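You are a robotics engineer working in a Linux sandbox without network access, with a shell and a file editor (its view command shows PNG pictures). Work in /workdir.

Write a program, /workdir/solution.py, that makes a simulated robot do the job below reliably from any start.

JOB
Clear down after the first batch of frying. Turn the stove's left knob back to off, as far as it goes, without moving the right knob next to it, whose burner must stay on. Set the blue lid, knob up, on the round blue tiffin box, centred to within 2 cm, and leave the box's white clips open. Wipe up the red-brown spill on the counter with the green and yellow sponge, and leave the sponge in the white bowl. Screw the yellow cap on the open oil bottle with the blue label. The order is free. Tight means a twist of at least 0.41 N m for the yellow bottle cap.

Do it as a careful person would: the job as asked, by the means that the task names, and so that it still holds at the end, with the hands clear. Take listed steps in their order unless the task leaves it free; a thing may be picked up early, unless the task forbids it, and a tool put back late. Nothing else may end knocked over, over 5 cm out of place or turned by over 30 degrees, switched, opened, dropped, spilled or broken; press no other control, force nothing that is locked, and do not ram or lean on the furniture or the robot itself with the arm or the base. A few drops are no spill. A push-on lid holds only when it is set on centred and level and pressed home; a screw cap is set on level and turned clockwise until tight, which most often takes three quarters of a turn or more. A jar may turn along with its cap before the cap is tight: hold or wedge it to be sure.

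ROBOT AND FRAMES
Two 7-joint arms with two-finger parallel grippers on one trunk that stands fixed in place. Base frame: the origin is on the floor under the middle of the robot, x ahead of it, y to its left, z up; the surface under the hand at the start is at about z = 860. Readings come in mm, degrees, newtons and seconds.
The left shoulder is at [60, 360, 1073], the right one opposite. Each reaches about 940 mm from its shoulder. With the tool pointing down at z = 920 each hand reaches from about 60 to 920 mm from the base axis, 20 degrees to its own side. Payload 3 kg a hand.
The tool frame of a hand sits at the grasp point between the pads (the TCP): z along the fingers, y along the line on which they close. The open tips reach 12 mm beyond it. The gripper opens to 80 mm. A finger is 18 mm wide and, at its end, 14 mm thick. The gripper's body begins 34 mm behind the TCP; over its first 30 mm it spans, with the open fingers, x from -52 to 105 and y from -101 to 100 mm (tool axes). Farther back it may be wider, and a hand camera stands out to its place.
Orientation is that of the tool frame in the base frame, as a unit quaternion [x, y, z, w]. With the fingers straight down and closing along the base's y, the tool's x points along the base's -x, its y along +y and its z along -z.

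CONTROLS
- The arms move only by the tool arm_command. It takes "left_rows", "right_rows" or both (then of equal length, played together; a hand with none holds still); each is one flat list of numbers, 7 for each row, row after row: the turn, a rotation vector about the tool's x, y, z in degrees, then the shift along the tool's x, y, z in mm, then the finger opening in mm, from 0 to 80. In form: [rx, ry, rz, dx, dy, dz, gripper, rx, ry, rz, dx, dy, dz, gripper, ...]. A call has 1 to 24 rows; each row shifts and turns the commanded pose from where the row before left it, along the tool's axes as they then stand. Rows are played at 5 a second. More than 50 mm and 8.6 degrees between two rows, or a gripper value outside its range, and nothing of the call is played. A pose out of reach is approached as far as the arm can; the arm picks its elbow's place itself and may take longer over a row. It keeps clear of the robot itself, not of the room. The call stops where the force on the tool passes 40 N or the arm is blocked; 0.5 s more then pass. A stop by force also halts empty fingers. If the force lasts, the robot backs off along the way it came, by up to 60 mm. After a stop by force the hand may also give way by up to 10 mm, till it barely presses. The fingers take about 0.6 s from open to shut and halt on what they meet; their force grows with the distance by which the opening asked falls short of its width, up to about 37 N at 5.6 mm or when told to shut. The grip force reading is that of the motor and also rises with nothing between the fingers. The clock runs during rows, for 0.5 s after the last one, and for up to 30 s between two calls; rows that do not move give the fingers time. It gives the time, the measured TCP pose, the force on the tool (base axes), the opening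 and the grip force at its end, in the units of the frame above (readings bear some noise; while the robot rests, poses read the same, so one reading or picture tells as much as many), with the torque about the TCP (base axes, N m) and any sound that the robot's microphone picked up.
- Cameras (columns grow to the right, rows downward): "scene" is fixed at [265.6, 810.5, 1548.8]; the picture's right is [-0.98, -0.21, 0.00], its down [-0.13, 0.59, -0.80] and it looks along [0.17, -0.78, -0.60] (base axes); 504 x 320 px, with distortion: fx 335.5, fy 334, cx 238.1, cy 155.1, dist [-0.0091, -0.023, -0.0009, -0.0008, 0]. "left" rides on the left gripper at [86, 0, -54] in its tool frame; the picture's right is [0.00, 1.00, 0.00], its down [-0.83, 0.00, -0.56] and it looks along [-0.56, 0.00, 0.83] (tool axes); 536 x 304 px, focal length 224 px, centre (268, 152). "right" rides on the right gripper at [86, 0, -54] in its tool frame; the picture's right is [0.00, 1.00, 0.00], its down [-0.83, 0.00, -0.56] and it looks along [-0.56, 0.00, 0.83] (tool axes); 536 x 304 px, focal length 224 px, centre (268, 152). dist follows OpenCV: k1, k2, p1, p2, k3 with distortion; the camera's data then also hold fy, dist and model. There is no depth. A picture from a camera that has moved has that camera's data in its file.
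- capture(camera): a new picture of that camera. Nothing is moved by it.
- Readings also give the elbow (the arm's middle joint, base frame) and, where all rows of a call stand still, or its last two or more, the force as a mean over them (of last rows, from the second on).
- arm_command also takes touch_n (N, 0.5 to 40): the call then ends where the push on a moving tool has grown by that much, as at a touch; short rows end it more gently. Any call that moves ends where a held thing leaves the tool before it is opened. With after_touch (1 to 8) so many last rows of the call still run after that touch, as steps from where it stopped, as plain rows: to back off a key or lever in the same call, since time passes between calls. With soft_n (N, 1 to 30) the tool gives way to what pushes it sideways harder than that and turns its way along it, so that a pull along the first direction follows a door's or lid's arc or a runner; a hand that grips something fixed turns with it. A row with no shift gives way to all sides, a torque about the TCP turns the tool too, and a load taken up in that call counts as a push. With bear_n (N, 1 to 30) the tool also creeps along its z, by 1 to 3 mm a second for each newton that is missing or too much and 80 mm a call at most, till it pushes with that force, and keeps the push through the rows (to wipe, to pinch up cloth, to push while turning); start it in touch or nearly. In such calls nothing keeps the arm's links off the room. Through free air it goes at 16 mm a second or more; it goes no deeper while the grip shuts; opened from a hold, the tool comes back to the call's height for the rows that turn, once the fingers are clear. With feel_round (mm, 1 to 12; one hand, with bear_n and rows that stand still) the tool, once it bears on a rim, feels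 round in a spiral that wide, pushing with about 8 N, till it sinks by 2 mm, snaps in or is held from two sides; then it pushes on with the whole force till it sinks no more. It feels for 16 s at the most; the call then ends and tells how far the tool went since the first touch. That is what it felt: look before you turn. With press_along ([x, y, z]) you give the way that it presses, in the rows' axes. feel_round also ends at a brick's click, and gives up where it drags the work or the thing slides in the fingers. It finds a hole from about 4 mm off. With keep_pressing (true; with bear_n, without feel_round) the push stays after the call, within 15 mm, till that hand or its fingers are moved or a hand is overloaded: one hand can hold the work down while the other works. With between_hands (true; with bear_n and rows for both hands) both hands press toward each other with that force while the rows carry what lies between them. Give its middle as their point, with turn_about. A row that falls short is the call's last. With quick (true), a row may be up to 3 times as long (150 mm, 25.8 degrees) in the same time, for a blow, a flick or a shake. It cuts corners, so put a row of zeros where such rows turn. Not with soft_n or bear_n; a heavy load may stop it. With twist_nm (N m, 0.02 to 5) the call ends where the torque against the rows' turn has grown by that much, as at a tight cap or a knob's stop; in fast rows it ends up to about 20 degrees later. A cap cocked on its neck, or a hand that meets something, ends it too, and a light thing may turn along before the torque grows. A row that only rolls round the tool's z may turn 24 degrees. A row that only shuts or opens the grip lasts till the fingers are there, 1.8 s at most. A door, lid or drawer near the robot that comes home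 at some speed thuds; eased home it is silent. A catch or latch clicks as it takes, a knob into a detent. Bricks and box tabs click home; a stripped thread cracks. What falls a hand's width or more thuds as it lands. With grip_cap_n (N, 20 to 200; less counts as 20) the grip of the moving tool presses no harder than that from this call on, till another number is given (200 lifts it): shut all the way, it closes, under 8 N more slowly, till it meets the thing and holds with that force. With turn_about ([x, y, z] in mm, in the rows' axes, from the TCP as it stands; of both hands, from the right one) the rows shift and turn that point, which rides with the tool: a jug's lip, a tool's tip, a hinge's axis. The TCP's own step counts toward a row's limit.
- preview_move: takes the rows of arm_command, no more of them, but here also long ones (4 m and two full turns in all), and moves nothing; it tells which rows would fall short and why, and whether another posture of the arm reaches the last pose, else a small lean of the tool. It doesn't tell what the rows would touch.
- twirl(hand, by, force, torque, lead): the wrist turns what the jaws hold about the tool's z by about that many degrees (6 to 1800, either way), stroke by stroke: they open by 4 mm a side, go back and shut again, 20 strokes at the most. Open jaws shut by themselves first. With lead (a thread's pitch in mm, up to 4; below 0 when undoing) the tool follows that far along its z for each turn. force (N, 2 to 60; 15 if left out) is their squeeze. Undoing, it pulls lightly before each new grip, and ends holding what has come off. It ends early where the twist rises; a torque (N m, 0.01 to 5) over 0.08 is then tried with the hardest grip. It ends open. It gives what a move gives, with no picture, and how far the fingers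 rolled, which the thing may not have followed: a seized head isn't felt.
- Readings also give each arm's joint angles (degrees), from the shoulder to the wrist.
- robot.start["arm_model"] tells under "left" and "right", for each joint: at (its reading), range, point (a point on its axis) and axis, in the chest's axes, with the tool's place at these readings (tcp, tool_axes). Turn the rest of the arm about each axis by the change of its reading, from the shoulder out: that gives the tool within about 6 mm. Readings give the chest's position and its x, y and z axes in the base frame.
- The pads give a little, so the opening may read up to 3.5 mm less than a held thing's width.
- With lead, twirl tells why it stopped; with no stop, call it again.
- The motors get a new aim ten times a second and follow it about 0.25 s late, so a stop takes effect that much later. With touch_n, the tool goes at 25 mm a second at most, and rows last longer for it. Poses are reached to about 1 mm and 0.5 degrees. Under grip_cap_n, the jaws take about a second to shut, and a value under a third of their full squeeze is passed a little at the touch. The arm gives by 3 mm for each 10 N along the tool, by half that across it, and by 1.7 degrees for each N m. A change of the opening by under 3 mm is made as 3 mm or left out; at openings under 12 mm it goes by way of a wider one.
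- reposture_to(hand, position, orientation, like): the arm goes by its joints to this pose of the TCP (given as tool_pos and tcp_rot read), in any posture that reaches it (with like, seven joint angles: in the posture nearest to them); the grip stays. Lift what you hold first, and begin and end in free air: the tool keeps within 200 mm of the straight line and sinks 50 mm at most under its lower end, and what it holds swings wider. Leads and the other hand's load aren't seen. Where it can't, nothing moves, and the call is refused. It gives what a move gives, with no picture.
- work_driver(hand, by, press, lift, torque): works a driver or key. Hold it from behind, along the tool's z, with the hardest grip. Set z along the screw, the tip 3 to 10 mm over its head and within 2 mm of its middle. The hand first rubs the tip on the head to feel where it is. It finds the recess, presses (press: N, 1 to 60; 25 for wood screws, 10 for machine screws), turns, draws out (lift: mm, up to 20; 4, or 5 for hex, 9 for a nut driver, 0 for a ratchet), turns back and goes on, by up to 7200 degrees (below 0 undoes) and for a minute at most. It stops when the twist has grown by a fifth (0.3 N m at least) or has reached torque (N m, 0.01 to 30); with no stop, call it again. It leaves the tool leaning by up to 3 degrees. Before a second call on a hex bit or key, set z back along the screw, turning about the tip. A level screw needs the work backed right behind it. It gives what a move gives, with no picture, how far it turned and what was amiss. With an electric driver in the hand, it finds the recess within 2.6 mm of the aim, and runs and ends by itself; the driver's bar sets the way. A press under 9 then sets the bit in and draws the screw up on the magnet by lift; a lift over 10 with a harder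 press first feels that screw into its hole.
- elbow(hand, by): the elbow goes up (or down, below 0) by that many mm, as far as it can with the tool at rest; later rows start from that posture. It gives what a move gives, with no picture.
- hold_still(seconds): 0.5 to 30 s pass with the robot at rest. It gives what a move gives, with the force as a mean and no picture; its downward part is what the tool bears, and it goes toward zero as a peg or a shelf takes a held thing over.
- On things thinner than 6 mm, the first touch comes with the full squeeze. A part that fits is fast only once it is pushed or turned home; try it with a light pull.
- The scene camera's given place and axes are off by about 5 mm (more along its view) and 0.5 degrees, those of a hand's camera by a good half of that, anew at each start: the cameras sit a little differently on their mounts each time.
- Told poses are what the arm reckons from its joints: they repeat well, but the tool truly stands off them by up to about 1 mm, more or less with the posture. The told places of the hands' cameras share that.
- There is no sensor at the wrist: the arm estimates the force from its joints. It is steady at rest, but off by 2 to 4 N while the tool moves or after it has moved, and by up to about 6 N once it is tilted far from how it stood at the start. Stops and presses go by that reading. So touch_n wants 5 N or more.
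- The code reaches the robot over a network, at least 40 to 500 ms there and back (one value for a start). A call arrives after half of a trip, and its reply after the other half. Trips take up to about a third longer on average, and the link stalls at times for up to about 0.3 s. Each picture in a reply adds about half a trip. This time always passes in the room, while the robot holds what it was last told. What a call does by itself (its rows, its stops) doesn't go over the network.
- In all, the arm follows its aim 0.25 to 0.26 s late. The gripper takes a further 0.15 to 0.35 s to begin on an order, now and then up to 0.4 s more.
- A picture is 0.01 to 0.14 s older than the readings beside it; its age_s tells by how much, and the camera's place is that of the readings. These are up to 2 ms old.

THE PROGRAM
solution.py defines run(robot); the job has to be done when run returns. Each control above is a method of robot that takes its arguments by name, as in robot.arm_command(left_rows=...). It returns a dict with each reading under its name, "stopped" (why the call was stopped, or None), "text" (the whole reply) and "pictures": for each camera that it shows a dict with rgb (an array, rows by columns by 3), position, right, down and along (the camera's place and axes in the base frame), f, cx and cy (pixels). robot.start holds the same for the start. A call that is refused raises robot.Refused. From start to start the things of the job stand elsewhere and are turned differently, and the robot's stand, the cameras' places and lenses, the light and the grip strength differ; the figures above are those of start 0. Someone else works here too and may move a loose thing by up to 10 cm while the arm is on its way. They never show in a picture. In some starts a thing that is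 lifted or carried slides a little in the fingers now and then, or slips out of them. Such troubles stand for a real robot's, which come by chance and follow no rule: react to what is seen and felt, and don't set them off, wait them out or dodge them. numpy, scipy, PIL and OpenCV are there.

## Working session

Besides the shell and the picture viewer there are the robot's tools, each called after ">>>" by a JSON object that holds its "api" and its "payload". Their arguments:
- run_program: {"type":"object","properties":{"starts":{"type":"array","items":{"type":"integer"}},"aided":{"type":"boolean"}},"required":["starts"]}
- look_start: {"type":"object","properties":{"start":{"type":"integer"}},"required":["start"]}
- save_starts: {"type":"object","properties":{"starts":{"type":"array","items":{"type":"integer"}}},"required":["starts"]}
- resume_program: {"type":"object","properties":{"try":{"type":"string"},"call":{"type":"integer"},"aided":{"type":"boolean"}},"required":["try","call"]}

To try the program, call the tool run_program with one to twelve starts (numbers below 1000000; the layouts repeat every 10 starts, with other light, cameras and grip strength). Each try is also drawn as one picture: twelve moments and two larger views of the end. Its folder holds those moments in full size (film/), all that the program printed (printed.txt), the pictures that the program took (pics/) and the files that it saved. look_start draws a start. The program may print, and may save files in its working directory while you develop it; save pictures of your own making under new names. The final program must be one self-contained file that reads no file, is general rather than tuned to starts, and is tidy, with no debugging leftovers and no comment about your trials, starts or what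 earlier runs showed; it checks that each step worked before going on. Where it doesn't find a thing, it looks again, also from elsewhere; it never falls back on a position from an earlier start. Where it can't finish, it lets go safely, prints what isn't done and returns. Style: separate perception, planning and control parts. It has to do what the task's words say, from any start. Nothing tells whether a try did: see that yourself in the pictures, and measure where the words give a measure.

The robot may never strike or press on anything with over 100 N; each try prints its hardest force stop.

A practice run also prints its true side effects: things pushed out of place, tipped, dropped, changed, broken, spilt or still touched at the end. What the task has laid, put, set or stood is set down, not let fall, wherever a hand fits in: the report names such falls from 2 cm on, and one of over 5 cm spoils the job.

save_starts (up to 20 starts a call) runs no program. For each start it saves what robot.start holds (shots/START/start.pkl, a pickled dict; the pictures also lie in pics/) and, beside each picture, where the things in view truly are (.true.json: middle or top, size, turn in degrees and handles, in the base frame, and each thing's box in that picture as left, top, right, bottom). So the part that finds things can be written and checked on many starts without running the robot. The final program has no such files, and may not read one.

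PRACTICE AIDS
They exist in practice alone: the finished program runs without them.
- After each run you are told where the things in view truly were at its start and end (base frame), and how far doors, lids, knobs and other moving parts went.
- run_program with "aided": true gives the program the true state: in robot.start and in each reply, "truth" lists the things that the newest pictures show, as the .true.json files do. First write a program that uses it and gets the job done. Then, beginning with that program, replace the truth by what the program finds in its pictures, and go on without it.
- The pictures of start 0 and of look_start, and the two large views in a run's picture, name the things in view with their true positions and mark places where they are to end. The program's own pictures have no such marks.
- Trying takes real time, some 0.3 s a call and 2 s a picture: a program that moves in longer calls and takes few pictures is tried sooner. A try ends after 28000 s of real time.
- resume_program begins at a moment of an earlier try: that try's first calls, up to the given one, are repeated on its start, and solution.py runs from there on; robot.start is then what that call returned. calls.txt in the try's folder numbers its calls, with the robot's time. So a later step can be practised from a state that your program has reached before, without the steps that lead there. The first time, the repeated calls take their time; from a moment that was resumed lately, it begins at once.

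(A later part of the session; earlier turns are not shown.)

>>> {"api": "run_program", "payload": {"starts": [500,501,502,503,504,505,506,507,508,509,510,511]}}

```text
start 500: the program ran to its end; ended at 424 s after 199 calls; force stops 0; side effects: none; picture: runs/052_start500/film.png
truly, at the start (base frame, mm): left stove knob middle [934.0, 5.0, 906.0], turned to 90.0 degrees (shut 0.0, open 170.0); tiffin lid middle [325.0, 308.0, 879.0], turned 164.0 degrees; blue tiffin box middle [626.0, 216.0, 903.0], turned -175.0 degrees; sponge middle [319.0, 7.0, 876.0]; blue oil bottle middle [406.0, -117.0, 961.0], turned -8.0 degrees; right stove knob middle [934.0, -85.0, 906.0], turned to 90.0 degrees (shut 0.0, open 170.0); kadai pan middle [674.0, -240.0, 908.0], turned -90.0 degrees; side tiffin clip middle [528.0, 200.0, 906.0], turned to 100.0 degrees (shut 0.0, open 100.0); front tiffin clip middle [667.0, 307.0, 906.0], turned to 100.0 degrees (shut 0.0, open 100.0); mustard cup middle [602.0, -401.0, 885.0], turned -90.0 degrees; blue work mat middle [734.0, -183.0, 861.0], turned -90.0 degrees; coriander cup middle [663.0, -411.0, 885.0], turned -90.0 degrees; back tiffin clip middle [694.0, 144.0, 906.0], turned to 100.0 degrees (shut 0.0, open 100.0); cereal bowl middle [385.0, -388.0, 894.0], turned -125.0 degrees; cumin cup middle [563.0, -449.0, 885.0], turned -90.0 degrees; salt jar lid middle [879.0, -256.0, 967.0], turned -90.0 degrees
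truly, at the end (base frame, mm): left stove knob middle [934.0, 5.0, 906.0], turned to -0.0 degrees (shut 0.0, open 170.0); tiffin lid middle [627.0, 215.0, 960.0], turned 164.0 degrees; blue tiffin box middle [626.0, 216.0, 903.0], turned -175.0 degrees; sponge middle [386.0, -388.0, 900.0]; mixing bowl top [385.0, -388.0, 868.0], turned -125.0 degrees; blue oil bottle middle [408.0, -117.0, 961.0], turned -14.0 degrees; right stove knob middle [934.0, -85.0, 906.0], turned to 90.0 degrees (shut 0.0, open 170.0); yellow bottle cap middle [408.0, -117.0, 1057.0], turned -170.0 degrees; cereal bowl middle [385.0, -388.0, 894.0], turned -125.0 degrees; side tiffin clip middle [528.0, 200.0, 906.0], turned to 100.0 degrees (shut 0.0, open 100.0)
truly, parts that move: left stove knob turns from 0 (shut) to 170 (open) degrees: 90 at the start, -0 to 90 on the way, -0 at the end; right stove knob turns from 0 (shut) to 170 (open) degrees: 90 at the start, 90 to 90 on the way, 90 at the end; side tiffin clip turns from 0 (shut) to 100 (open) degrees: 100 at the start, 100 to 100 on the way, 100 at the end; front tiffin clip turns from 0 (shut) to 100 (open) degrees: 100 at the start, 100 to 100 on the way, 100 at the end; back tiffin clip turns from 0 (shut) to 100 (open) degrees: 100 at the start, 100 to 100 on the way, 100 at the end; left counter cupboard door turns from 0 (shut) to 108 (open) degrees: 0 at the start, 0 to 0 on the way, 0 at the end; top counter unit drawer slides from 0 (shut) to 475 (open) mm: 0 at the start, 0 to 0 on the way, 0 at the end
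Done: calibrate the hand cameras.
Done: turn the left knob off.
Done: wipe up the spill.
Done: leave the sponge in the bowl.
Done: screw the cap on the oil bottle.
Done: put back what was in the way.
Done: set the lid on the box.

start 501: the program ran to its end; ended at 486 s after 237 calls; force stops 0; side effects: none; picture: runs/052_start501/film.png
truly, at the start (base frame, mm): left stove knob middle [934.0, 55.0, 906.0], turned to 90.0 degrees (shut 0.0, open 170.0); tiffin lid middle [320.0, 211.0, 879.0], turned 171.0 degrees; blue tiffin box middle [570.0, 243.0, 903.0], turned 57.0 degrees; sponge middle [318.0, 76.0, 876.0]; blue oil bottle middle [314.0, -173.0, 961.0], turned 41.0 degrees; right stove knob middle [934.0, -35.0, 906.0], turned to 90.0 degrees (shut 0.0, open 170.0); mustard cup middle [602.0, -351.0, 885.0], turned -90.0 degrees; spice spoon middle [687.0, -431.0, 907.0], turned -110.0 degrees; cumin cup middle [562.0, -400.0, 885.0], turned -90.0 degrees; coriander cup middle [663.0, -361.0, 885.0], turned -90.0 degrees; chilli cup middle [624.0, -409.0, 885.0], turned -90.0 degrees; round spice box middle [624.0, -409.0, 890.0], turned -90.0 degrees; red bottle cap middle [754.0, -584.0, 1017.0], turned -90.0 degrees; garam masala cup middle [585.0, -458.0, 885.0], turned -90.0 degrees; turmeric cup middle [685.0, -419.0, 885.0], turned -90.0 degrees; kadai pan middle [674.0, -190.0, 908.0], turned -90.0 degrees
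truly, at the end (base frame, mm): left stove knob middle [934.0, 55.0, 906.0], turned to -0.0 degrees (shut 0.0, open 170.0); tiffin lid middle [573.0, 243.0, 960.0], turned 170.0 degrees; blue tiffin box middle [570.0, 243.0, 903.0], turned 57.0 degrees; sponge middle [395.0, -414.0, 900.0]; mixing bowl top [396.0, -414.0, 868.0], turned 163.0 degrees; blue oil bottle middle [313.0, -172.0, 961.0], turned 44.0 degrees; right stove knob middle [934.0, -35.0, 906.0], turned to 90.0 degrees (shut 0.0, open 170.0); yellow bottle cap middle [313.0, -172.0, 1057.0], turned -76.0 degrees; back tiffin clip middle [471.0, 235.0, 906.0], turned to 100.0 degrees (shut 0.0, open 100.0); cereal bowl middle [396.0, -414.0, 894.0], turned 163.0 degrees
truly, parts that move: left stove knob turns from 0 (shut) to 170 (open) degrees: 90 at the start, -0 to 90 on the way, -0 at the end; right stove knob turns from 0 (shut) to 170 (open) degrees: 90 at the start, 90 to 90 on the way, 90 at the end; back tiffin clip turns from 0 (shut) to 100 (open) degrees: 100 at the start, 100 to 100 on the way, 100 at the end; front tiffin clip turns from 0 (shut) to 100 (open) degrees: 100 at the start, 100 to 100 on the way, 100 at the end; side tiffin clip turns from 0 (shut) to 100 (open) degrees: 100 at the start, 100 to 100 on the way, 100 at the end; left counter cupboard door turns from 0 (shut) to 108 (open) degrees: 0 at the start, 0 to 0 on the way, 0 at the end; top counter unit drawer slides from 0 (shut) to 475 (open) mm: 0 at the start, 0 to 0 on the way, 0 at the end
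Done: calibrate the hand cameras.
Done: turn the left knob off.
Done: wipe up the spill.
Done: leave the sponge in the bowl.
Trying to screw the cap on the oil bottle: the cap slipped out of the left hand.
Done: screw the cap on the oil bottle.
Done: put back what was in the way.
Done: set the lid on the box.

start 502: the program ran to its end; ended at 426 s after 199 calls; force stops 0; side effects: none; picture: runs/052_start502/film.png
truly, at the start (base frame, mm): left stove knob middle [934.0, 105.0, 906.0], turned to 90.0 degrees (shut 0.0, open 170.0); tiffin lid middle [455.0, 273.0, 879.0], turned -45.0 degrees; blue tiffin box middle [762.0, 283.0, 903.0], turned 23.0 degrees; sponge middle [387.0, 59.0, 876.0]; blue oil bottle middle [436.0, -71.0, 961.0], turned 99.0 degrees; right stove knob middle [934.0, 15.0, 906.0], turned to 90.0 degrees (shut 0.0, open 170.0); back tiffin clip middle [675.0, 331.0, 906.0], turned to 100.0 degrees (shut 0.0, open 100.0); front tiffin clip middle [750.0, 184.0, 906.0], turned to 100.0 degrees (shut 0.0, open 100.0); kadai pan middle [674.0, -140.0, 908.0], turned -90.0 degrees; salt jar lid middle [879.0, -156.0, 967.0], turned -90.0 degrees; mustard cup middle [602.0, -301.0, 885.0], turned -90.0 degrees; coriander cup middle [663.0, -311.0, 885.0], turned -90.0 degrees; blue work mat middle [734.0, -83.0, 861.0], turned -90.0 degrees; spice spoon middle [687.0, -381.0, 907.0], turned -110.0 degrees; cumin cup middle [562.0, -350.0, 885.0], turned -90.0 degrees; chilli cup middle [624.0, -359.0, 885.0], turned -90.0 degrees
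truly, at the end (base frame, mm): left stove knob middle [934.0, 105.0, 906.0], turned to -0.0 degrees (shut 0.0, open 170.0); tiffin lid middle [763.0, 284.0, 960.0], turned -45.0 degrees; blue tiffin box middle [762.0, 283.0, 903.0], turned 23.0 degrees; sponge middle [344.0, -341.0, 901.0]; mixing bowl top [345.0, -338.0, 868.0], turned 9.0 degrees; blue oil bottle middle [436.0, -71.0, 961.0], turned 102.0 degrees; right stove knob middle [934.0, 15.0, 906.0], turned to 90.0 degrees (shut 0.0, open 170.0); yellow bottle cap middle [436.0, -71.0, 1057.0], turned -87.0 degrees; cereal bowl middle [345.0, -338.0, 894.0], turned 9.0 degrees
truly, parts that move: left stove knob turns from 0 (shut) to 170 (open) degrees: 90 at the start, -0 to 90 on the way, -0 at the end; right stove knob turns from 0 (shut) to 170 (open) degrees: 90 at the start, 90 to 90 on the way, 90 at the end; back tiffin clip turns from 0 (shut) to 100 (open) degrees: 100 at the start, 100 to 100 on the way, 100 at the end; front tiffin clip turns from 0 (shut) to 100 (open) degrees: 100 at the start, 100 to 100 on the way, 100 at the end; side tiffin clip turns from 0 (shut) to 100 (open) degrees: 100 at the start, 100 to 100 on the way, 100 at the end; left counter cupboard door turns from 0 (shut) to 108 (open) degrees: 0 at the start, 0 to 0 on the way, 0 at the end
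Done: calibrate the hand cameras.
Done: turn the left knob off.
Done: wipe up the spill.
Done: leave the sponge in the bowl.
Done: screw the cap on the oil bottle.
Done: put back what was in the way.
Done: set the lid on the box.

start 503: the program ran to its end; ended at 402 s after 185 calls; force stops 0; side effects: none; picture: runs/052_start503/film.png
truly, at the start (base frame, mm): left stove knob middle [934.0, 105.0, 906.0], turned to 90.0 degrees (shut 0.0, open 170.0); tiffin lid middle [386.0, 390.0, 879.0], turned 142.0 degrees; blue tiffin box middle [730.0, 315.0, 903.0], turned 83.0 degrees; sponge middle [362.0, 72.0, 876.0]; mixing bowl top [410.0, -331.0, 868.0], turned 4.0 degrees; blue oil bottle middle [412.0, -147.0, 961.0], turned -31.0 degrees; right stove knob middle [934.0, 15.0, 906.0], turned to 90.0 degrees (shut 0.0, open 170.0); kadai pan middle [674.0, -140.0, 908.0], turned -90.0 degrees; salt jar lid middle [879.0, -156.0, 967.0], turned -90.0 degrees; mustard cup middle [602.0, -301.0, 885.0], turned -90.0 degrees; coriander cup middle [663.0, -311.0, 885.0], turned -90.0 degrees; spice spoon middle [687.0, -381.0, 907.0], turned -110.0 degrees; blue work mat middle [734.0, -83.0, 861.0], turned -90.0 degrees; chilli cup middle [624.0, -359.0, 885.0], turned -90.0 degrees; white salt jar middle [879.0, -156.0, 917.0], turned -90.0 degrees; back tiffin clip middle [645.0, 264.0, 906.0], turned to 100.0 degrees (shut 0.0, open 100.0)
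truly, at the end (base frame, mm): left stove knob middle [934.0, 105.0, 906.0], turned to -0.0 degrees (shut 0.0, open 170.0); tiffin lid middle [733.0, 314.0, 960.0], turned 142.0 degrees; blue tiffin box middle [730.0, 315.0, 903.0], turned 83.0 degrees; sponge middle [411.0, -330.0, 901.0]; mixing bowl top [410.0, -331.0, 868.0], turned 4.0 degrees; blue oil bottle middle [412.0, -147.0, 961.0], turned -33.0 degrees; right stove knob middle [934.0, 15.0, 906.0], turned to 90.0 degrees (shut 0.0, open 170.0); yellow bottle cap middle [412.0, -147.0, 1057.0], turned -87.0 degrees; cereal bowl middle [410.0, -331.0, 894.0], turned 4.0 degrees
truly, parts that move: left stove knob turns from 0 (shut) to 170 (open) degrees: 90 at the start, -0 to 90 on the way, -0 at the end; right stove knob turns from 0 (shut) to 170 (open) degrees: 90 at the start, 90 to 90 on the way, 90 at the end; back tiffin clip turns from 0 (shut) to 100 (open) degrees: 100 at the start, 100 to 100 on the way, 100 at the end; side tiffin clip turns from 0 (shut) to 100 (open) degrees: 100 at the start, 100 to 100 on the way, 100 at the end; front tiffin clip turns from 0 (shut) to 100 (open) degrees: 100 at the start, 100 to 100 on the way, 100 at the end; left counter cupboard door turns from 0 (shut) to 108 (open) degrees: 0 at the start, 0 to 0 on the way, 0 at the end
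Done: calibrate the hand cameras.
Done: turn the left knob off.
Done: wipe up the spill.
Done: leave the sponge in the bowl.
Done: screw the cap on the oil bottle.
Done: put back what was in the way.
Done: set the lid on the box.

start 504: the program ran to its end; ended at 398 s after 183 calls; force stops 1, the hardest at 40 N; side effects: none; picture: runs/052_start504/film.png
truly, at the start (base frame, mm): left stove knob middle [934.0, 5.0, 906.0], turned to 90.0 degrees (shut 0.0, open 170.0); tiffin lid middle [349.0, 285.0, 879.0], turned -93.0 degrees; blue tiffin box middle [568.0, 132.0, 903.0], turned -4.0 degrees; sponge middle [275.0, 72.0, 876.0]; mixing bowl top [397.0, -372.0, 868.0], turned 93.0 degrees; blue oil bottle middle [454.0, -218.0, 961.0], turned -115.0 degrees; right stove knob middle [934.0, -85.0, 906.0], turned to 90.0 degrees (shut 0.0, open 170.0); back tiffin clip middle [512.0, 214.0, 906.0], turned to 100.0 degrees (shut 0.0, open 100.0); front tiffin clip middle [513.0, 49.0, 906.0], turned to 100.0 degrees (shut 0.0, open 100.0); side tiffin clip middle [668.0, 133.0, 906.0], turned to 100.0 degrees (shut 0.0, open 100.0); cereal bowl middle [397.0, -372.0, 894.0], turned 93.0 degrees; kadai pan middle [674.0, -240.0, 908.0], turned -90.0 degrees; mustard cup middle [602.0, -401.0, 885.0], turned -90.0 degrees; cumin cup middle [562.0, -450.0, 885.0], turned -90.0 degrees
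truly, at the end (base frame, mm): left stove knob middle [934.0, 5.0, 906.0], turned to -0.0 degrees (shut 0.0, open 170.0); tiffin lid middle [569.0, 132.0, 960.0], turned -93.0 degrees; blue tiffin box middle [568.0, 132.0, 903.0], turned -4.0 degrees; sponge middle [396.0, -371.0, 900.0]; mixing bowl top [397.0, -372.0, 868.0], turned 93.0 degrees; blue oil bottle middle [454.0, -219.0, 961.0], turned -119.0 degrees; right stove knob middle [934.0, -85.0, 906.0], turned to 90.0 degrees (shut 0.0, open 170.0); yellow bottle cap middle [454.0, -219.0, 1057.0], turned -90.0 degrees; cereal bowl middle [397.0, -372.0, 894.0], turned 93.0 degrees; back tiffin clip middle [512.0, 214.0, 906.0], turned to 100.0 degrees (shut 0.0, open 100.0)
truly, parts that move: left stove knob turns from 0 (shut) to 170 (open) degrees: 90 at the start, -0 to 90 on the way, -0 at the end; right stove knob turns from 0 (shut) to 170 (open) degrees: 90 at the start, 90 to 90 on the way, 90 at the end; back tiffin clip turns from 0 (shut) to 100 (open) degrees: 100 at the start, 100 to 100 on the way, 100 at the end; front tiffin clip turns from 0 (shut) to 100 (open) degrees: 100 at the start, 100 to 100 on the way, 100 at the end; side tiffin clip turns from 0 (shut) to 100 (open) degrees: 100 at the start, 100 to 100 on the way, 100 at the end; left counter cupboard door turns from 0 (shut) to 108 (open) degrees: 0 at the start, 0 to 0 on the way, 0 at the end; top counter unit drawer slides from 0 (shut) to 475 (open) mm: 0 at the start, 0 to 0 on the way, 0 at the end
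Done: calibrate the hand cameras.
Done: turn the left knob off.
Done: wipe up the spill.
Done: leave the sponge in the bowl.
Done: screw the cap on the oil bottle.
Done: put back what was in the way.
Done: set the lid on the box.

start 505: the program ran to its end; ended at 441 s after 203 calls; force stops 0; side effects: none; picture: runs/052_start505/film.png
truly, at the start (base frame, mm): left stove knob middle [934.0, 55.0, 906.0], turned to 90.0 degrees (shut 0.0, open 170.0); tiffin lid middle [309.0, 357.0, 879.0], turned 19.0 degrees; blue tiffin box middle [668.0, 266.0, 903.0], turned -76.0 degrees; sponge middle [365.0, 98.0, 876.0]; mixing bowl top [317.0, -397.0, 868.0], turned -38.0 degrees; blue oil bottle middle [314.0, -169.0, 961.0], turned -83.0 degrees; right stove knob middle [934.0, -35.0, 906.0], turned to 90.0 degrees (shut 0.0, open 170.0); front tiffin clip middle [572.0, 294.0, 906.0], turned to 100.0 degrees (shut 0.0, open 100.0); side tiffin clip middle [698.0, 171.0, 906.0], turned to 100.0 degrees (shut 0.0, open 100.0); kadai pan middle [674.0, -190.0, 908.0], turned -90.0 degrees; back tiffin clip middle [730.0, 344.0, 906.0], turned to 100.0 degrees (shut 0.0, open 100.0); yellow bottle cap middle [320.0, -80.0, 868.0], turned -90.0 degrees; mustard cup middle [602.0, -351.0, 885.0], turned -90.0 degrees; cumin cup middle [563.0, -399.0, 885.0], turned -90.0 degrees; coriander cup middle [663.0, -361.0, 885.0], turned -90.0 degrees; blue work mat middle [734.0, -133.0, 861.0], turned -90.0 degrees
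truly, at the end (base frame, mm): left stove knob middle [934.0, 55.0, 906.0], turned to -0.0 degrees (shut 0.0, open 170.0); tiffin lid middle [669.0, 265.0, 960.0], turned 19.0 degrees; blue tiffin box middle [668.0, 266.0, 903.0], turned -76.0 degrees; sponge middle [315.0, -396.0, 901.0]; mixing bowl top [317.0, -397.0, 868.0], turned -38.0 degrees; blue oil bottle middle [315.0, -169.0, 961.0], turned -81.0 degrees; right stove knob middle [934.0, -35.0, 906.0], turned to 90.0 degrees (shut 0.0, open 170.0); yellow bottle cap middle [315.0, -169.0, 1057.0], turned -84.0 degrees; cereal bowl middle [317.0, -397.0, 894.0], turned -38.0 degrees; front tiffin clip middle [572.0, 294.0, 906.0], turned to 100.0 degrees (shut 0.0, open 100.0)
truly, parts that move: left stove knob turns from 0 (shut) to 170 (open) degrees: 90 at the start, -0 to 90 on the way, -0 at the end; right stove knob turns from 0 (shut) to 170 (open) degrees: 90 at the start, 90 to 90 on the way, 90 at the end; front tiffin clip turns from 0 (shut) to 100 (open) degrees: 100 at the start, 100 to 100 on the way, 100 at the end; side tiffin clip turns from 0 (shut) to 100 (open) degrees: 100 at the start, 100 to 100 on the way, 100 at the end; back tiffin clip turns from 0 (shut) to 100 (open) degrees: 100 at the start, 100 to 100 on the way, 100 at the end; left counter cupboard door turns from 0 (shut) to 108 (open) degrees: 0 at the start, 0 to 0 on the way, 0 at the end; top counter unit drawer slides from 0 (shut) to 475 (open) mm: 0 at the start, 0 to 0 on the way, 0 at the end
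Done: calibrate the hand cameras.
Done: turn the left knob off.
Done: wipe up the spill.
Done: leave the sponge in the bowl.
Done: screw the cap on the oil bottle.
Done: put back what was in the way.
Done: set the lid on the box.

start 506: the program ran to its end; ended at 415 s after 198 calls; force stops 0; side effects: none; picture: runs/052_start506/film.png
truly, at the start (base frame, mm): left stove knob middle [934.0, 105.0, 906.0], turned to 90.0 degrees (shut 0.0, open 170.0); tiffin lid middle [314.0, 291.0, 879.0], turned -148.0 degrees; blue tiffin box middle [515.0, 253.0, 903.0], turned 20.0 degrees; sponge middle [320.0, 96.0, 876.0]; mixing bowl top [353.0, -352.0, 868.0], turned -15.0 degrees; blue oil bottle middle [475.0, -112.0, 961.0], turned -87.0 degrees; right stove knob middle [934.0, 15.0, 906.0], turned to 90.0 degrees (shut 0.0, open 170.0); side tiffin clip middle [606.0, 294.0, 906.0], turned to 100.0 degrees (shut 0.0, open 100.0); front tiffin clip middle [498.0, 155.0, 906.0], turned to 100.0 degrees (shut 0.0, open 100.0); kadai pan middle [674.0, -140.0, 908.0], turned -90.0 degrees; mustard cup middle [602.0, -301.0, 885.0], turned -90.0 degrees; back tiffin clip middle [430.0, 305.0, 906.0], turned to 100.0 degrees (shut 0.0, open 100.0); coriander cup middle [663.0, -311.0, 885.0], turned -90.0 degrees; cumin cup middle [562.0, -350.0, 885.0], turned -90.0 degrees; spice spoon middle [687.0, -381.0, 907.0], turned -110.0 degrees; chilli cup middle [624.0, -359.0, 885.0], turned -90.0 degrees
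truly, at the end (base frame, mm): left stove knob middle [934.0, 105.0, 906.0], turned to -0.0 degrees (shut 0.0, open 170.0); tiffin lid middle [516.0, 252.0, 960.0], turned -148.0 degrees; blue tiffin box middle [515.0, 253.0, 903.0], turned 20.0 degrees; sponge middle [352.0, -354.0, 901.0]; mixing bowl top [353.0, -352.0, 868.0], turned -15.0 degrees; blue oil bottle middle [475.0, -112.0, 961.0], turned -86.0 degrees; right stove knob middle [934.0, 15.0, 906.0], turned to 90.0 degrees (shut 0.0, open 170.0); yellow bottle cap middle [475.0, -112.0, 1057.0], turned -85.0 degrees; back tiffin clip middle [430.0, 305.0, 906.0], turned to 100.0 degrees (shut 0.0, open 100.0); cereal bowl middle [353.0, -352.0, 894.0], turned -15.0 degrees; front tiffin clip middle [498.0, 155.0, 906.0], turned to 100.0 degrees (shut 0.0, open 100.0)
truly, parts that move: left stove knob turns from 0 (shut) to 170 (open) degrees: 90 at the start, -0 to 90 on the way, -0 at the end; right stove knob turns from 0 (shut) to 170 (open) degrees: 90 at the start, 90 to 90 on the way, 90 at the end; side tiffin clip turns from 0 (shut) to 100 (open) degrees: 100 at the start, 100 to 100 on the way, 100 at the end; front tiffin clip turns from 0 (shut) to 100 (open) degrees: 100 at the start, 100 to 100 on the way, 100 at the end; back tiffin clip turns from 0 (shut) to 100 (open) degrees: 100 at the start, 100 to 100 on the way, 100 at the end; left counter cupboard door turns from 0 (shut) to 108 (open) degrees: 0 at the start, 0 to 0 on the way, 0 at the end
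Done: calibrate the hand cameras.
Done: turn the left knob off.
Done: wipe up the spill.
Done: leave the sponge in the bowl.
Done: screw the cap on the oil bottle.
Done: put back what was in the way.
Done: set the lid on the box.

start 507: the program ran to its end; ended at 406 s after 204 calls; force stops 0; side effects: none; picture: runs/052_start507/film.png
truly, at the start (base frame, mm): left stove knob middle [934.0, 105.0, 906.0], turned to 90.0 degrees (shut 0.0, open 170.0); tiffin lid middle [385.0, 274.0, 879.0], turned 87.0 degrees; blue tiffin box middle [599.0, 272.0, 903.0], turned 19.0 degrees; sponge middle [311.0, 110.0, 876.0]; blue oil bottle middle [358.0, -104.0, 961.0], turned -94.0 degrees; right stove knob middle [934.0, 15.0, 906.0], turned to 90.0 degrees (shut 0.0, open 170.0); kadai pan middle [674.0, -140.0, 908.0], turned -90.0 degrees; mustard cup middle [602.0, -301.0, 885.0], turned -90.0 degrees; spice spoon middle [687.0, -381.0, 907.0], turned -110.0 degrees; back tiffin clip middle [515.0, 326.0, 906.0], turned to 100.0 degrees (shut 0.0, open 100.0); coriander cup middle [663.0, -311.0, 885.0], turned -90.0 degrees; chilli cup middle [624.0, -359.0, 885.0], turned -90.0 degrees; cumin cup middle [562.0, -350.0, 885.0], turned -90.0 degrees; round spice box middle [624.0, -359.0, 890.0], turned -90.0 degrees; turmeric cup middle [685.0, -369.0, 885.0], turned -90.0 degrees; front tiffin clip middle [580.0, 174.0, 906.0], turned to 100.0 degrees (shut 0.0, open 100.0)
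truly, at the end (base frame, mm): left stove knob middle [934.0, 105.0, 906.0], turned to 0.1 degrees (shut 0.0, open 170.0); tiffin lid middle [602.0, 273.0, 960.0], turned 87.0 degrees; blue tiffin box middle [599.0, 272.0, 903.0], turned 19.0 degrees; sponge middle [317.0, -316.0, 900.0]; mixing bowl top [318.0, -315.0, 868.0], turned -141.0 degrees; blue oil bottle middle [359.0, -104.0, 961.0], turned -97.0 degrees; right stove knob middle [934.0, 15.0, 906.0], turned to 90.0 degrees (shut 0.0, open 170.0); yellow bottle cap middle [359.0, -104.0, 1057.0], turned -94.0 degrees; cereal bowl middle [318.0, -315.0, 894.0], turned -141.0 degrees; back tiffin clip middle [515.0, 326.0, 906.0], turned to 100.0 degrees (shut 0.0, open 100.0)
truly, parts that move: left stove knob turns from 0 (shut) to 170 (open) degrees: 90 at the start, 0.1 to 90 on the way, 0.1 at the end; right stove knob turns from 0 (shut) to 170 (open) degrees: 90 at the start, 90 to 90 on the way, 90 at the end; back tiffin clip turns from 0 (shut) to 100 (open) degrees: 100 at the start, 100 to 100 on the way, 100 at the end; front tiffin clip turns from 0 (shut) to 100 (open) degrees: 100 at the start, 100 to 100 on the way, 100 at the end; side tiffin clip turns from 0 (shut) to 100 (open) degrees: 100 at the start, 100 to 100 on the way, 100 at the end; left counter cupboard door turns from 0 (shut) to 108 (open) degrees: 0 at the start, 0 to 0 on the way, 0 at the end
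Done: calibrate the hand cameras.
Done: turn the left knob off.
Done: wipe up the spill.
Done: leave the sponge in the bowl.
Done: screw the cap on the oil bottle.
Done: put back what was in the way.
Done: set the lid on the box.

start 508: the program ran to its end; ended at 463 s after 233 calls; force stops 0; side effects: none; picture: runs/052_start508/film.png
truly, at the start (base frame, mm): left stove knob middle [934.0, 105.0, 906.0], turned to 90.0 degrees (shut 0.0, open 170.0); tiffin lid middle [401.0, 318.0, 879.0], turned 81.0 degrees; blue tiffin box middle [658.0, 301.0, 903.0], turned -18.0 degrees; sponge middle [306.0, 165.0, 876.0]; mixing bowl top [416.0, -320.0, 868.0], turned 95.0 degrees; blue oil bottle middle [400.0, -71.0, 961.0], turned -170.0 degrees; right stove knob middle [934.0, 15.0, 906.0], turned to 90.0 degrees (shut 0.0, open 170.0); kadai pan middle [674.0, -140.0, 908.0], turned -90.0 degrees; front tiffin clip middle [584.0, 234.0, 906.0], turned to 100.0 degrees (shut 0.0, open 100.0); mustard cup middle [602.0, -301.0, 885.0], turned -90.0 degrees; coriander cup middle [663.0, -311.0, 885.0], turned -90.0 degrees; blue work mat middle [734.0, -83.0, 861.0], turned -90.0 degrees; salt jar lid middle [879.0, -156.0, 967.0], turned -90.0 degrees; back tiffin clip middle [624.0, 394.0, 906.0], turned to 100.0 degrees (shut 0.0, open 100.0); cumin cup middle [562.0, -350.0, 885.0], turned -90.0 degrees; cereal bowl middle [416.0, -320.0, 894.0], turned 95.0 degrees
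truly, at the end (base frame, mm): left stove knob middle [934.0, 105.0, 906.0], turned to -0.0 degrees (shut 0.0, open 170.0); tiffin lid middle [660.0, 301.0, 960.0], turned 81.0 degrees; blue tiffin box middle [658.0, 301.0, 903.0], turned -18.0 degrees; sponge middle [416.0, -320.0, 900.0]; mixing bowl top [416.0, -320.0, 868.0], turned 95.0 degrees; blue oil bottle middle [401.0, -71.0, 961.0], turned -166.0 degrees; right stove knob middle [934.0, 15.0, 906.0], turned to 90.0 degrees (shut 0.0, open 170.0); yellow bottle cap middle [401.0, -71.0, 1057.0], turned -79.0 degrees; cereal bowl middle [416.0, -320.0, 894.0], turned 95.0 degrees; front tiffin clip middle [584.0, 234.0, 906.0], turned to 100.0 degrees (shut 0.0, open 100.0)
truly, parts that move: left stove knob turns from 0 (shut) to 170 (open) degrees: 90 at the start, -0 to 90 on the way, -0 at the end; right stove knob turns from 0 (shut) to 170 (open) degrees: 90 at the start, 90 to 90 on the way, 90 at the end; front tiffin clip turns from 0 (shut) to 100 (open) degrees: 100 at the start, 100 to 100 on the way, 100 at the end; back tiffin clip turns from 0 (shut) to 100 (open) degrees: 100 at the start, 100 to 100 on the way, 100 at the end; side tiffin clip turns from 0 (shut) to 100 (open) degrees: 100 at the start, 100 to 100 on the way, 100 at the end; left counter cupboard door turns from 0 (shut) to 108 (open) degrees: 0 at the start, 0 to 0 on the way, 0 at the end
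Done: calibrate the hand cameras.
Done: turn the left knob off.
Done: wipe up the spill.
Done: leave the sponge in the bowl.
Done: screw the cap on the oil bottle.
Done: put back what was in the way.
Done: set the lid on the box.

start 509: the program ran to its end; ended at 484 s after 216 calls; force stops 0; side effects: none; picture: runs/052_start509/film.png
truly, at the start (base frame, mm): left stove knob middle [934.0, 105.0, 906.0], turned to 90.0 degrees (shut 0.0, open 170.0); tiffin lid middle [441.0, 279.0, 879.0], turned -94.0 degrees; blue tiffin box middle [428.0, 489.0, 903.0], turned 39.0 degrees; sponge middle [364.0, 93.0, 876.0]; blue oil bottle middle [451.0, -49.0, 961.0], turned 92.0 degrees; right stove knob middle [934.0, 15.0, 906.0], turned to 90.0 degrees (shut 0.0, open 170.0); front tiffin clip middle [444.0, 391.0, 906.0], turned to 100.0 degrees (shut 0.0, open 100.0); kadai pan middle [674.0, -140.0, 908.0], turned -90.0 degrees; salt jar lid middle [879.0, -156.0, 967.0], turned -90.0 degrees; side tiffin clip middle [501.0, 557.0, 906.0], turned to 100.0 degrees (shut 0.0, open 100.0); blue work mat middle [734.0, -83.0, 861.0], turned -90.0 degrees; back tiffin clip middle [331.0, 511.0, 906.0], turned to 100.0 degrees (shut 0.0, open 100.0); mustard cup middle [602.0, -301.0, 885.0], turned -90.0 degrees; coriander cup middle [663.0, -311.0, 885.0], turned -90.0 degrees
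truly, at the end (base frame, mm): left stove knob middle [934.0, 105.0, 906.0], turned to -0.0 degrees (shut 0.0, open 170.0); tiffin lid middle [430.0, 490.0, 960.0], turned -84.0 degrees; blue tiffin box middle [428.0, 489.0, 903.0], turned 39.0 degrees; sponge middle [330.0, -183.0, 900.0]; mixing bowl top [330.0, -183.0, 868.0], turned -83.0 degrees; blue oil bottle middle [450.0, -49.0, 961.0], turned 92.0 degrees; right stove knob middle [934.0, 15.0, 906.0], turned to 90.0 degrees (shut 0.0, open 170.0); yellow bottle cap middle [450.0, -49.0, 1057.0], turned -55.0 degrees; front tiffin clip middle [444.0, 391.0, 906.0], turned to 100.0 degrees (shut 0.0, open 100.0); cereal bowl middle [330.0, -183.0, 894.0], turned -83.0 degrees; back tiffin clip middle [331.0, 511.0, 906.0], turned to 100.0 degrees (shut 0.0, open 100.0)
truly, parts that move: left stove knob turns from 0 (shut) to 170 (open) degrees: 90 at the start, -0 to 90 on the way, -0 at the end; right stove knob turns from 0 (shut) to 170 (open) degrees: 90 at the start, 90 to 90 on the way, 90 at the end; front tiffin clip turns from 0 (shut) to 100 (open) degrees: 100 at the start, 100 to 100 on the way, 100 at the end; side tiffin clip turns from 0 (shut) to 100 (open) degrees: 100 at the start, 100 to 100 on the way, 100 at the end; back tiffin clip turns from 0 (shut) to 100 (open) degrees: 100 at the start, 100 to 100 on the way, 100 at the end; left counter cupboard door turns from 0 (shut) to 108 (open) degrees: 0 at the start, 0 to 0 on the way, 0 at the end; top counter unit drawer slides from 0 (shut) to 475 (open) mm: 0 at the start, 0 to 0 on the way, 0 at the end
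Done: calibrate the hand cameras.
Done: turn the left knob off.
Done: wipe up the spill.
Done: leave the sponge in the bowl.
Done: screw the cap on the oil bottle.
Done: put back what was in the way.
Done: set the lid on the box.

start 510: the program ran to its end; ended at 427 s after 201 calls; force stops 0; side effects: none; picture: runs/052_start510/film.png
truly, at the start (base frame, mm): left stove knob middle [934.0, 5.0, 906.0], turned to 90.0 degrees (shut 0.0, open 170.0); tiffin lid middle [325.0, 308.0, 879.0], turned 164.0 degrees; blue tiffin box middle [626.0, 216.0, 903.0], turned -175.0 degrees; sponge middle [319.0, 7.0, 876.0]; mixing bowl top [385.0, -388.0, 868.0], turned -125.0 degrees; blue oil bottle middle [406.0, -117.0, 961.0], turned -8.0 degrees; right stove knob middle [934.0, -85.0, 906.0], turned to 90.0 degrees (shut 0.0, open 170.0); side tiffin clip middle [528.0, 200.0, 906.0], turned to 100.0 degrees (shut 0.0, open 100.0); back tiffin clip middle [694.0, 144.0, 906.0], turned to 100.0 degrees (shut 0.0, open 100.0); kadai pan middle [674.0, -240.0, 908.0], turned -90.0 degrees; front tiffin clip middle [667.0, 307.0, 906.0], turned to 100.0 degrees (shut 0.0, open 100.0); cereal bowl middle [385.0, -388.0, 894.0], turned -125.0 degrees; mustard cup middle [602.0, -401.0, 885.0], turned -90.0 degrees; cumin cup middle [563.0, -449.0, 885.0], turned -90.0 degrees; yellow bottle cap middle [320.0, -130.0, 868.0], turned -90.0 degrees
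truly, at the end (base frame, mm): left stove knob middle [934.0, 5.0, 906.0], turned to -0.0 degrees (shut 0.0, open 170.0); tiffin lid middle [628.0, 214.0, 960.0], turned 167.0 degrees; blue tiffin box middle [626.0, 216.0, 903.0], turned -175.0 degrees; sponge middle [385.0, -388.0, 900.0]; mixing bowl top [385.0, -388.0, 868.0], turned -125.0 degrees; blue oil bottle middle [407.0, -120.0, 961.0], turned -14.0 degrees; right stove knob middle [934.0, -85.0, 906.0], turned to 90.0 degrees (shut 0.0, open 170.0); yellow bottle cap middle [407.0, -120.0, 1057.0], turned -82.0 degrees; cereal bowl middle [385.0, -388.0, 894.0], turned -125.0 degrees; side tiffin clip middle [528.0, 200.0, 906.0], turned to 100.0 degrees (shut 0.0, open 100.0)
truly, parts that move: left stove knob turns from 0 (shut) to 170 (open) degrees: 90 at the start, -0 to 90 on the way, -0 at the end; right stove knob turns from 0 (shut) to 170 (open) degrees: 90 at the start, 90 to 90 on the way, 90 at the end; side tiffin clip turns from 0 (shut) to 100 (open) degrees: 100 at the start, 100 to 100 on the way, 100 at the end; back tiffin clip turns from 0 (shut) to 100 (open) degrees: 100 at the start, 100 to 100 on the way, 100 at the end; front tiffin clip turns from 0 (shut) to 100 (open) degrees: 100 at the start, 100 to 100 on the way, 100 at the end; left counter cupboard door turns from 0 (shut) to 108 (open) degrees: 0 at the start, 0 to 0 on the way, 0 at the end; top counter unit drawer slides from 0 (shut) to 475 (open) mm: 0 at the start, 0 to 0 on the way, 0 at the end
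Done: calibrate the hand cameras.
Done: turn the left knob off.
Done: wipe up the spill.
Done: leave the sponge in the bowl.
Done: screw the cap on the oil bottle.
Done: put back what was in the way.
Done: set the lid on the box.

start 511: the program ran to its end; ended at 507 s after 224 calls; force stops 0; side effects: none; picture: runs/052_start511/film.png
truly, at the start (base frame, mm): left stove knob middle [934.0, 55.0, 906.0], turned to 90.0 degrees (shut 0.0, open 170.0); tiffin lid middle [320.0, 211.0, 879.0], turned 171.0 degrees; blue tiffin box middle [570.0, 243.0, 903.0], turned 57.0 degrees; sponge middle [318.0, 76.0, 876.0]; mixing bowl top [396.0, -414.0, 868.0], turned 163.0 degrees; blue oil bottle middle [314.0, -173.0, 961.0], turned 41.0 degrees; right stove knob middle [934.0, -35.0, 906.0], turned to 90.0 degrees (shut 0.0, open 170.0); mustard cup middle [602.0, -351.0, 885.0], turned -90.0 degrees; kadai pan middle [674.0, -190.0, 908.0], turned -90.0 degrees; cumin cup middle [563.0, -399.0, 885.0], turned -90.0 degrees; coriander cup middle [663.0, -361.0, 885.0], turned -90.0 degrees; spice spoon middle [687.0, -431.0, 907.0], turned -110.0 degrees; chilli cup middle [624.0, -409.0, 885.0], turned -90.0 degrees; side tiffin clip middle [619.0, 330.0, 906.0], turned to 100.0 degrees (shut 0.0, open 100.0); round spice box middle [624.0, -409.0, 890.0], turned -90.0 degrees; garam masala cup middle [585.0, -458.0, 885.0], turned -90.0 degrees
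truly, at the end (base frame, mm): left stove knob middle [934.0, 55.0, 906.0], turned to -0.0 degrees (shut 0.0, open 170.0); tiffin lid middle [572.0, 243.0, 960.0], turned 171.0 degrees; blue tiffin box middle [570.0, 243.0, 903.0], turned 57.0 degrees; sponge middle [396.0, -412.0, 900.0]; mixing bowl top [396.0, -414.0, 868.0], turned 163.0 degrees; blue oil bottle middle [314.0, -172.0, 961.0], turned 45.0 degrees; right stove knob middle [934.0, -35.0, 906.0], turned to 90.0 degrees (shut 0.0, open 170.0); yellow bottle cap middle [314.0, -172.0, 1057.0], turned -53.0 degrees; back tiffin clip middle [471.0, 235.0, 906.0], turned to 100.0 degrees (shut 0.0, open 100.0); cereal bowl middle [396.0, -414.0, 894.0], turned 163.0 degrees
truly, parts that move: left stove knob turns from 0 (shut) to 170 (open) degrees: 90 at the start, -0 to 90 on the way, -0 at the end; right stove knob turns from 0 (shut) to 170 (open) degrees: 90 at the start, 90 to 90 on the way, 90 at the end; side tiffin clip turns from 0 (shut) to 100 (open) degrees: 100 at the start, 100 to 100 on the way, 100 at the end; back tiffin clip turns from 0 (shut) to 100 (open) degrees: 100 at the start, 100 to 100 on the way, 100 at the end; front tiffin clip turns from 0 (shut) to 100 (open) degrees: 100 at the start, 100 to 100 on the way, 100 at the end; left counter cupboard door turns from 0 (shut) to 108 (open) degrees: 0 at the start, 0 to 0 on the way, 0 at the end; top counter unit drawer slides from 0 (shut) to 475 (open) mm: 0 at the start, 0 to 0 on the way, 0 at the end
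Done: calibrate the hand cameras.
Done: turn the left knob off.
Done: wipe up the spill.
Done: leave the sponge in the bowl.
Done: screw the cap on the oil bottle.
Done: put back what was in the way.
Done: set the lid on the box.
```

```bash
cd /workdir && ls && ls runs | tail -20 && cat dev/t30.py && cat src/*.py | cmp - solution.py && echo same && wc -l solution.py
```

```text
dev
pics
runs
shots
solution.py
solution_047.py
solution_052.py
src
src_v037
src_v047
src_v052
start0
049_start302
049_start305
049_start307
049_start308
050_start308
051_start303
051_start308
051_start309
052_start500
052_start501
052_start502
052_start503
052_start504
052_start505
052_start506
052_start507
052_start508
052_start509
052_start510
052_start511
import sys,glob,json,numpy as np,cv2
from PIL import Image
sys.path.insert(0,'/workdir'); import solution as S
runs=sorted(glob.glob(f'/workdir/runs/{sys.argv[1]}_start*')); tiles=[]
for r in runs:
    vs=[]
    for j in sorted(glob.glob(r+'/pics/*_left.json')):
        d=json.load(open(j)); d=d.get('camera',d) if isinstance(d.get('camera'),dict) else d
        vs.append((j,d))
    rest=[(j,d) for j,d in vs if abs(d['position'][2]-1360)<60 and abs(d['position'][1]-310)<25 and d['position'][0]<340]
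    out=[]
    for j,d in (rest[0],rest[-1]):
        d=dict(d); d['rgb']=np.array(Image.open(j[:-5]+'.png').convert('RGB'))
        v=S.View(d,np.zeros(6))
        ch=S.Chart((380,-120),(680,240),1.15); px=v.project(ch.points(860.)).astype(np.float32)
        im=cv2.remap(v.rgb,px[...,0],px[...,1],cv2.INTER_LINEAR)[::-1,::-1]
        out.append(np.clip(255*(im/255.)**0.75,0,255).astype(np.uint8))
    t=np.ascontiguousarray(np.hstack(out)); cv2.putText(t,r[-3:],(4,16),0,0.6,(255,255,0),2); tiles.append(t)
if len(tiles)%2: tiles.append(tiles[0]*0)
Image.fromarray(np.vstack([np.hstack(tiles[i:i+2]) for i in range(0,len(tiles),2)])).save('/workdir/dev/a.png')
same
1863 solution.py
```

```bash
cd /workdir && cat runs/052_start504/printed.txt; cat runs/052_start504/calls.txt | cut -c1-220 | head -250
```

```text
Done: calibrate the hand cameras.
Done: turn the left knob off.
Done: wipe up the spill.
Done: leave the sponge in the bowl.
Done: screw the cap on the oil bottle.
Done: put back what was in the way.
Done: set the lid on the box.
1 1.2 s reposture_to
2 2.7 s reposture_to
3 2.8 s capture
4 3.0 s capture
5 13.2 s reposture_to
6 13.3 s capture
7 16.3 s reposture_to
8 16.4 s capture
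9 17.9 s reposture_to
10 18.1 s capture
11 20.0 s reposture_to
12 20.1 s capture
13 23.0 s reposture_to
14 23.1 s capture
15 25.8 s reposture_to
16 25.9 s capture
17 27.9 s reposture_to
18 28.1 s capture
19 33.1 s reposture_to
20 36.8 s reposture_to
21 36.9 s capture
22 39.9 s reposture_to
23 40.0 s capture
24 41.9 s reposture_to
25 42.0 s capture
26 43.5 s reposture_to
27 43.6 s capture
28 46.6 s reposture_to
29 46.7 s capture
30 49.5 s reposture_to
31 49.6 s capture
32 51.6 s reposture_to
33 51.7 s capture
34 57.0 s reposture_to
35 58.7 s capture
36 58.9 s capture
37 71.0 s reposture_to
38 71.2 s capture
39 72.6 s reposture_to
40 72.7 s capture
41 80.6 s reposture_to
42 81.4 s arm_command
43 83.2 s arm_command
44 83.3 s capture
45 87.9 s arm_command
46 93.4 s arm_command
47 95.3 s arm_command
48 96.4 s arm_command
49 97.6 s arm_command
50 99.2 s arm_command
51 102.2 s arm_command
52 106.0 s arm_command
53 109.0 s arm_command
54 111.0 s arm_command
55 111.2 s capture
56 114.0 s arm_command
57 115.4 s arm_command
58 118.0 s reposture_to
59 118.2 s capture
60 118.3 s capture
61 121.7 s capture
62 121.9 s capture
63 154.2 s reposture_to
64 154.4 s capture
65 157.2 s arm_command
66 157.3 s capture
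67 159.1 s arm_command
68 159.3 s capture
69 160.7 s arm_command
70 162.9 s arm_command
71 166.2 s arm_command
72 167.6 s arm_command
73 167.7 s capture
74 174.7 s arm_command
75 176.3 s arm_command
76 177.7 s arm_command
77 179.9 s arm_command
78 181.3 s arm_command
79 182.5 s arm_command
80 185.3 s arm_command
81 186.9 s arm_command
82 188.4 s arm_command
83 190.6 s arm_command
84 192.2 s arm_command
85 193.4 s arm_command
86 195.7 s arm_command
87 197.1 s arm_command
88 198.5 s arm_command
89 200.8 s arm_command
90 202.2 s arm_command
91 203.7 s arm_command
92 205.9 s arm_command
93 208.9 s arm_command
94 212.7 s arm_command
95 215.9 s arm_command
96 217.1 s arm_command
97 218.3 s arm_command
98 220.9 s arm_command
99 221.1 s capture
100 222.7 s arm_command
101 222.8 s capture
102 228.7 s arm_command
103 228.8 s capture
104 229.0 s capture
105 231.3 s arm_command
106 233.9 s arm_command
107 235.1 s arm_command
108 236.5 s arm_command
109 237.6 s arm_command
110 237.7 s capture
111 239.0 s arm_command
112 241.8 s reposture_to
113 241.9 s capture
114 242.1 s capture
115 245.7 s reposture_to
116 245.8 s capture
117 248.4 s arm_command
118 248.6 s capture
119 250.0 s arm_command
120 250.1 s capture
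121 251.2 s arm_command
122 253.4 s arm_command
123 255.4 s arm_command
124 256.9 s arm_command
125 261.5 s arm_command
126 265.4 s reposture_to
127 265.6 s capture
128 268.2 s arm_command
129 269.1 s arm_command
130 269.1 s capture
131 270.4 s arm_command
132 271.2 s arm_command
133 271.3 s capture
134 272.6 s arm_command
135 273.4 s arm_command
136 275.6 s arm_command
137 278.0 s arm_command
138 280.5 s arm_command
139 280.6 s capture
140 281.9 s arm_command
141 287.3 s arm_command
142 288.7 s arm_command
143 289.9 s arm_command
144 290.9 s arm_command
145 291.7 s arm_command
146 339.8 s twirl
147 340.8 s arm_command
148 342.2 s arm_command
149 343.2 s arm_command
150 344.4 s arm_command
151 347.1 s reposture_to
152 349.2 s arm_command
153 350.6 s arm_command
154 354.6 s reposture_to
155 354.7 s capture
156 354.8 s capture
157 358.2 s reposture_to
158 358.3 s capture
159 365.1 s reposture_to
160 365.2 s capture
161 367.7 s arm_command
162 368.5 s arm_command
163 368.6 s capture
164 370.0 s arm_command
165 370.1 s capture
166 371.4 s arm_command
167 372.2 s arm_command
168 374.6 s arm_command
169 376.3 s arm_command
170 377.8 s arm_command
171 382.1 s arm_command
172 382.2 s capture
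173 382.6 s capture
174 384.7 s arm_command
175 387.6 s arm_command
176 388.8 s arm_command
177 390.4 s arm_command
178 391.5 s arm_command
179 391.6 s capture
180 393.2 s arm_command
181 394.4 s arm_command
182 395.4 s arm_command
183 397.5 s reposture_to
```

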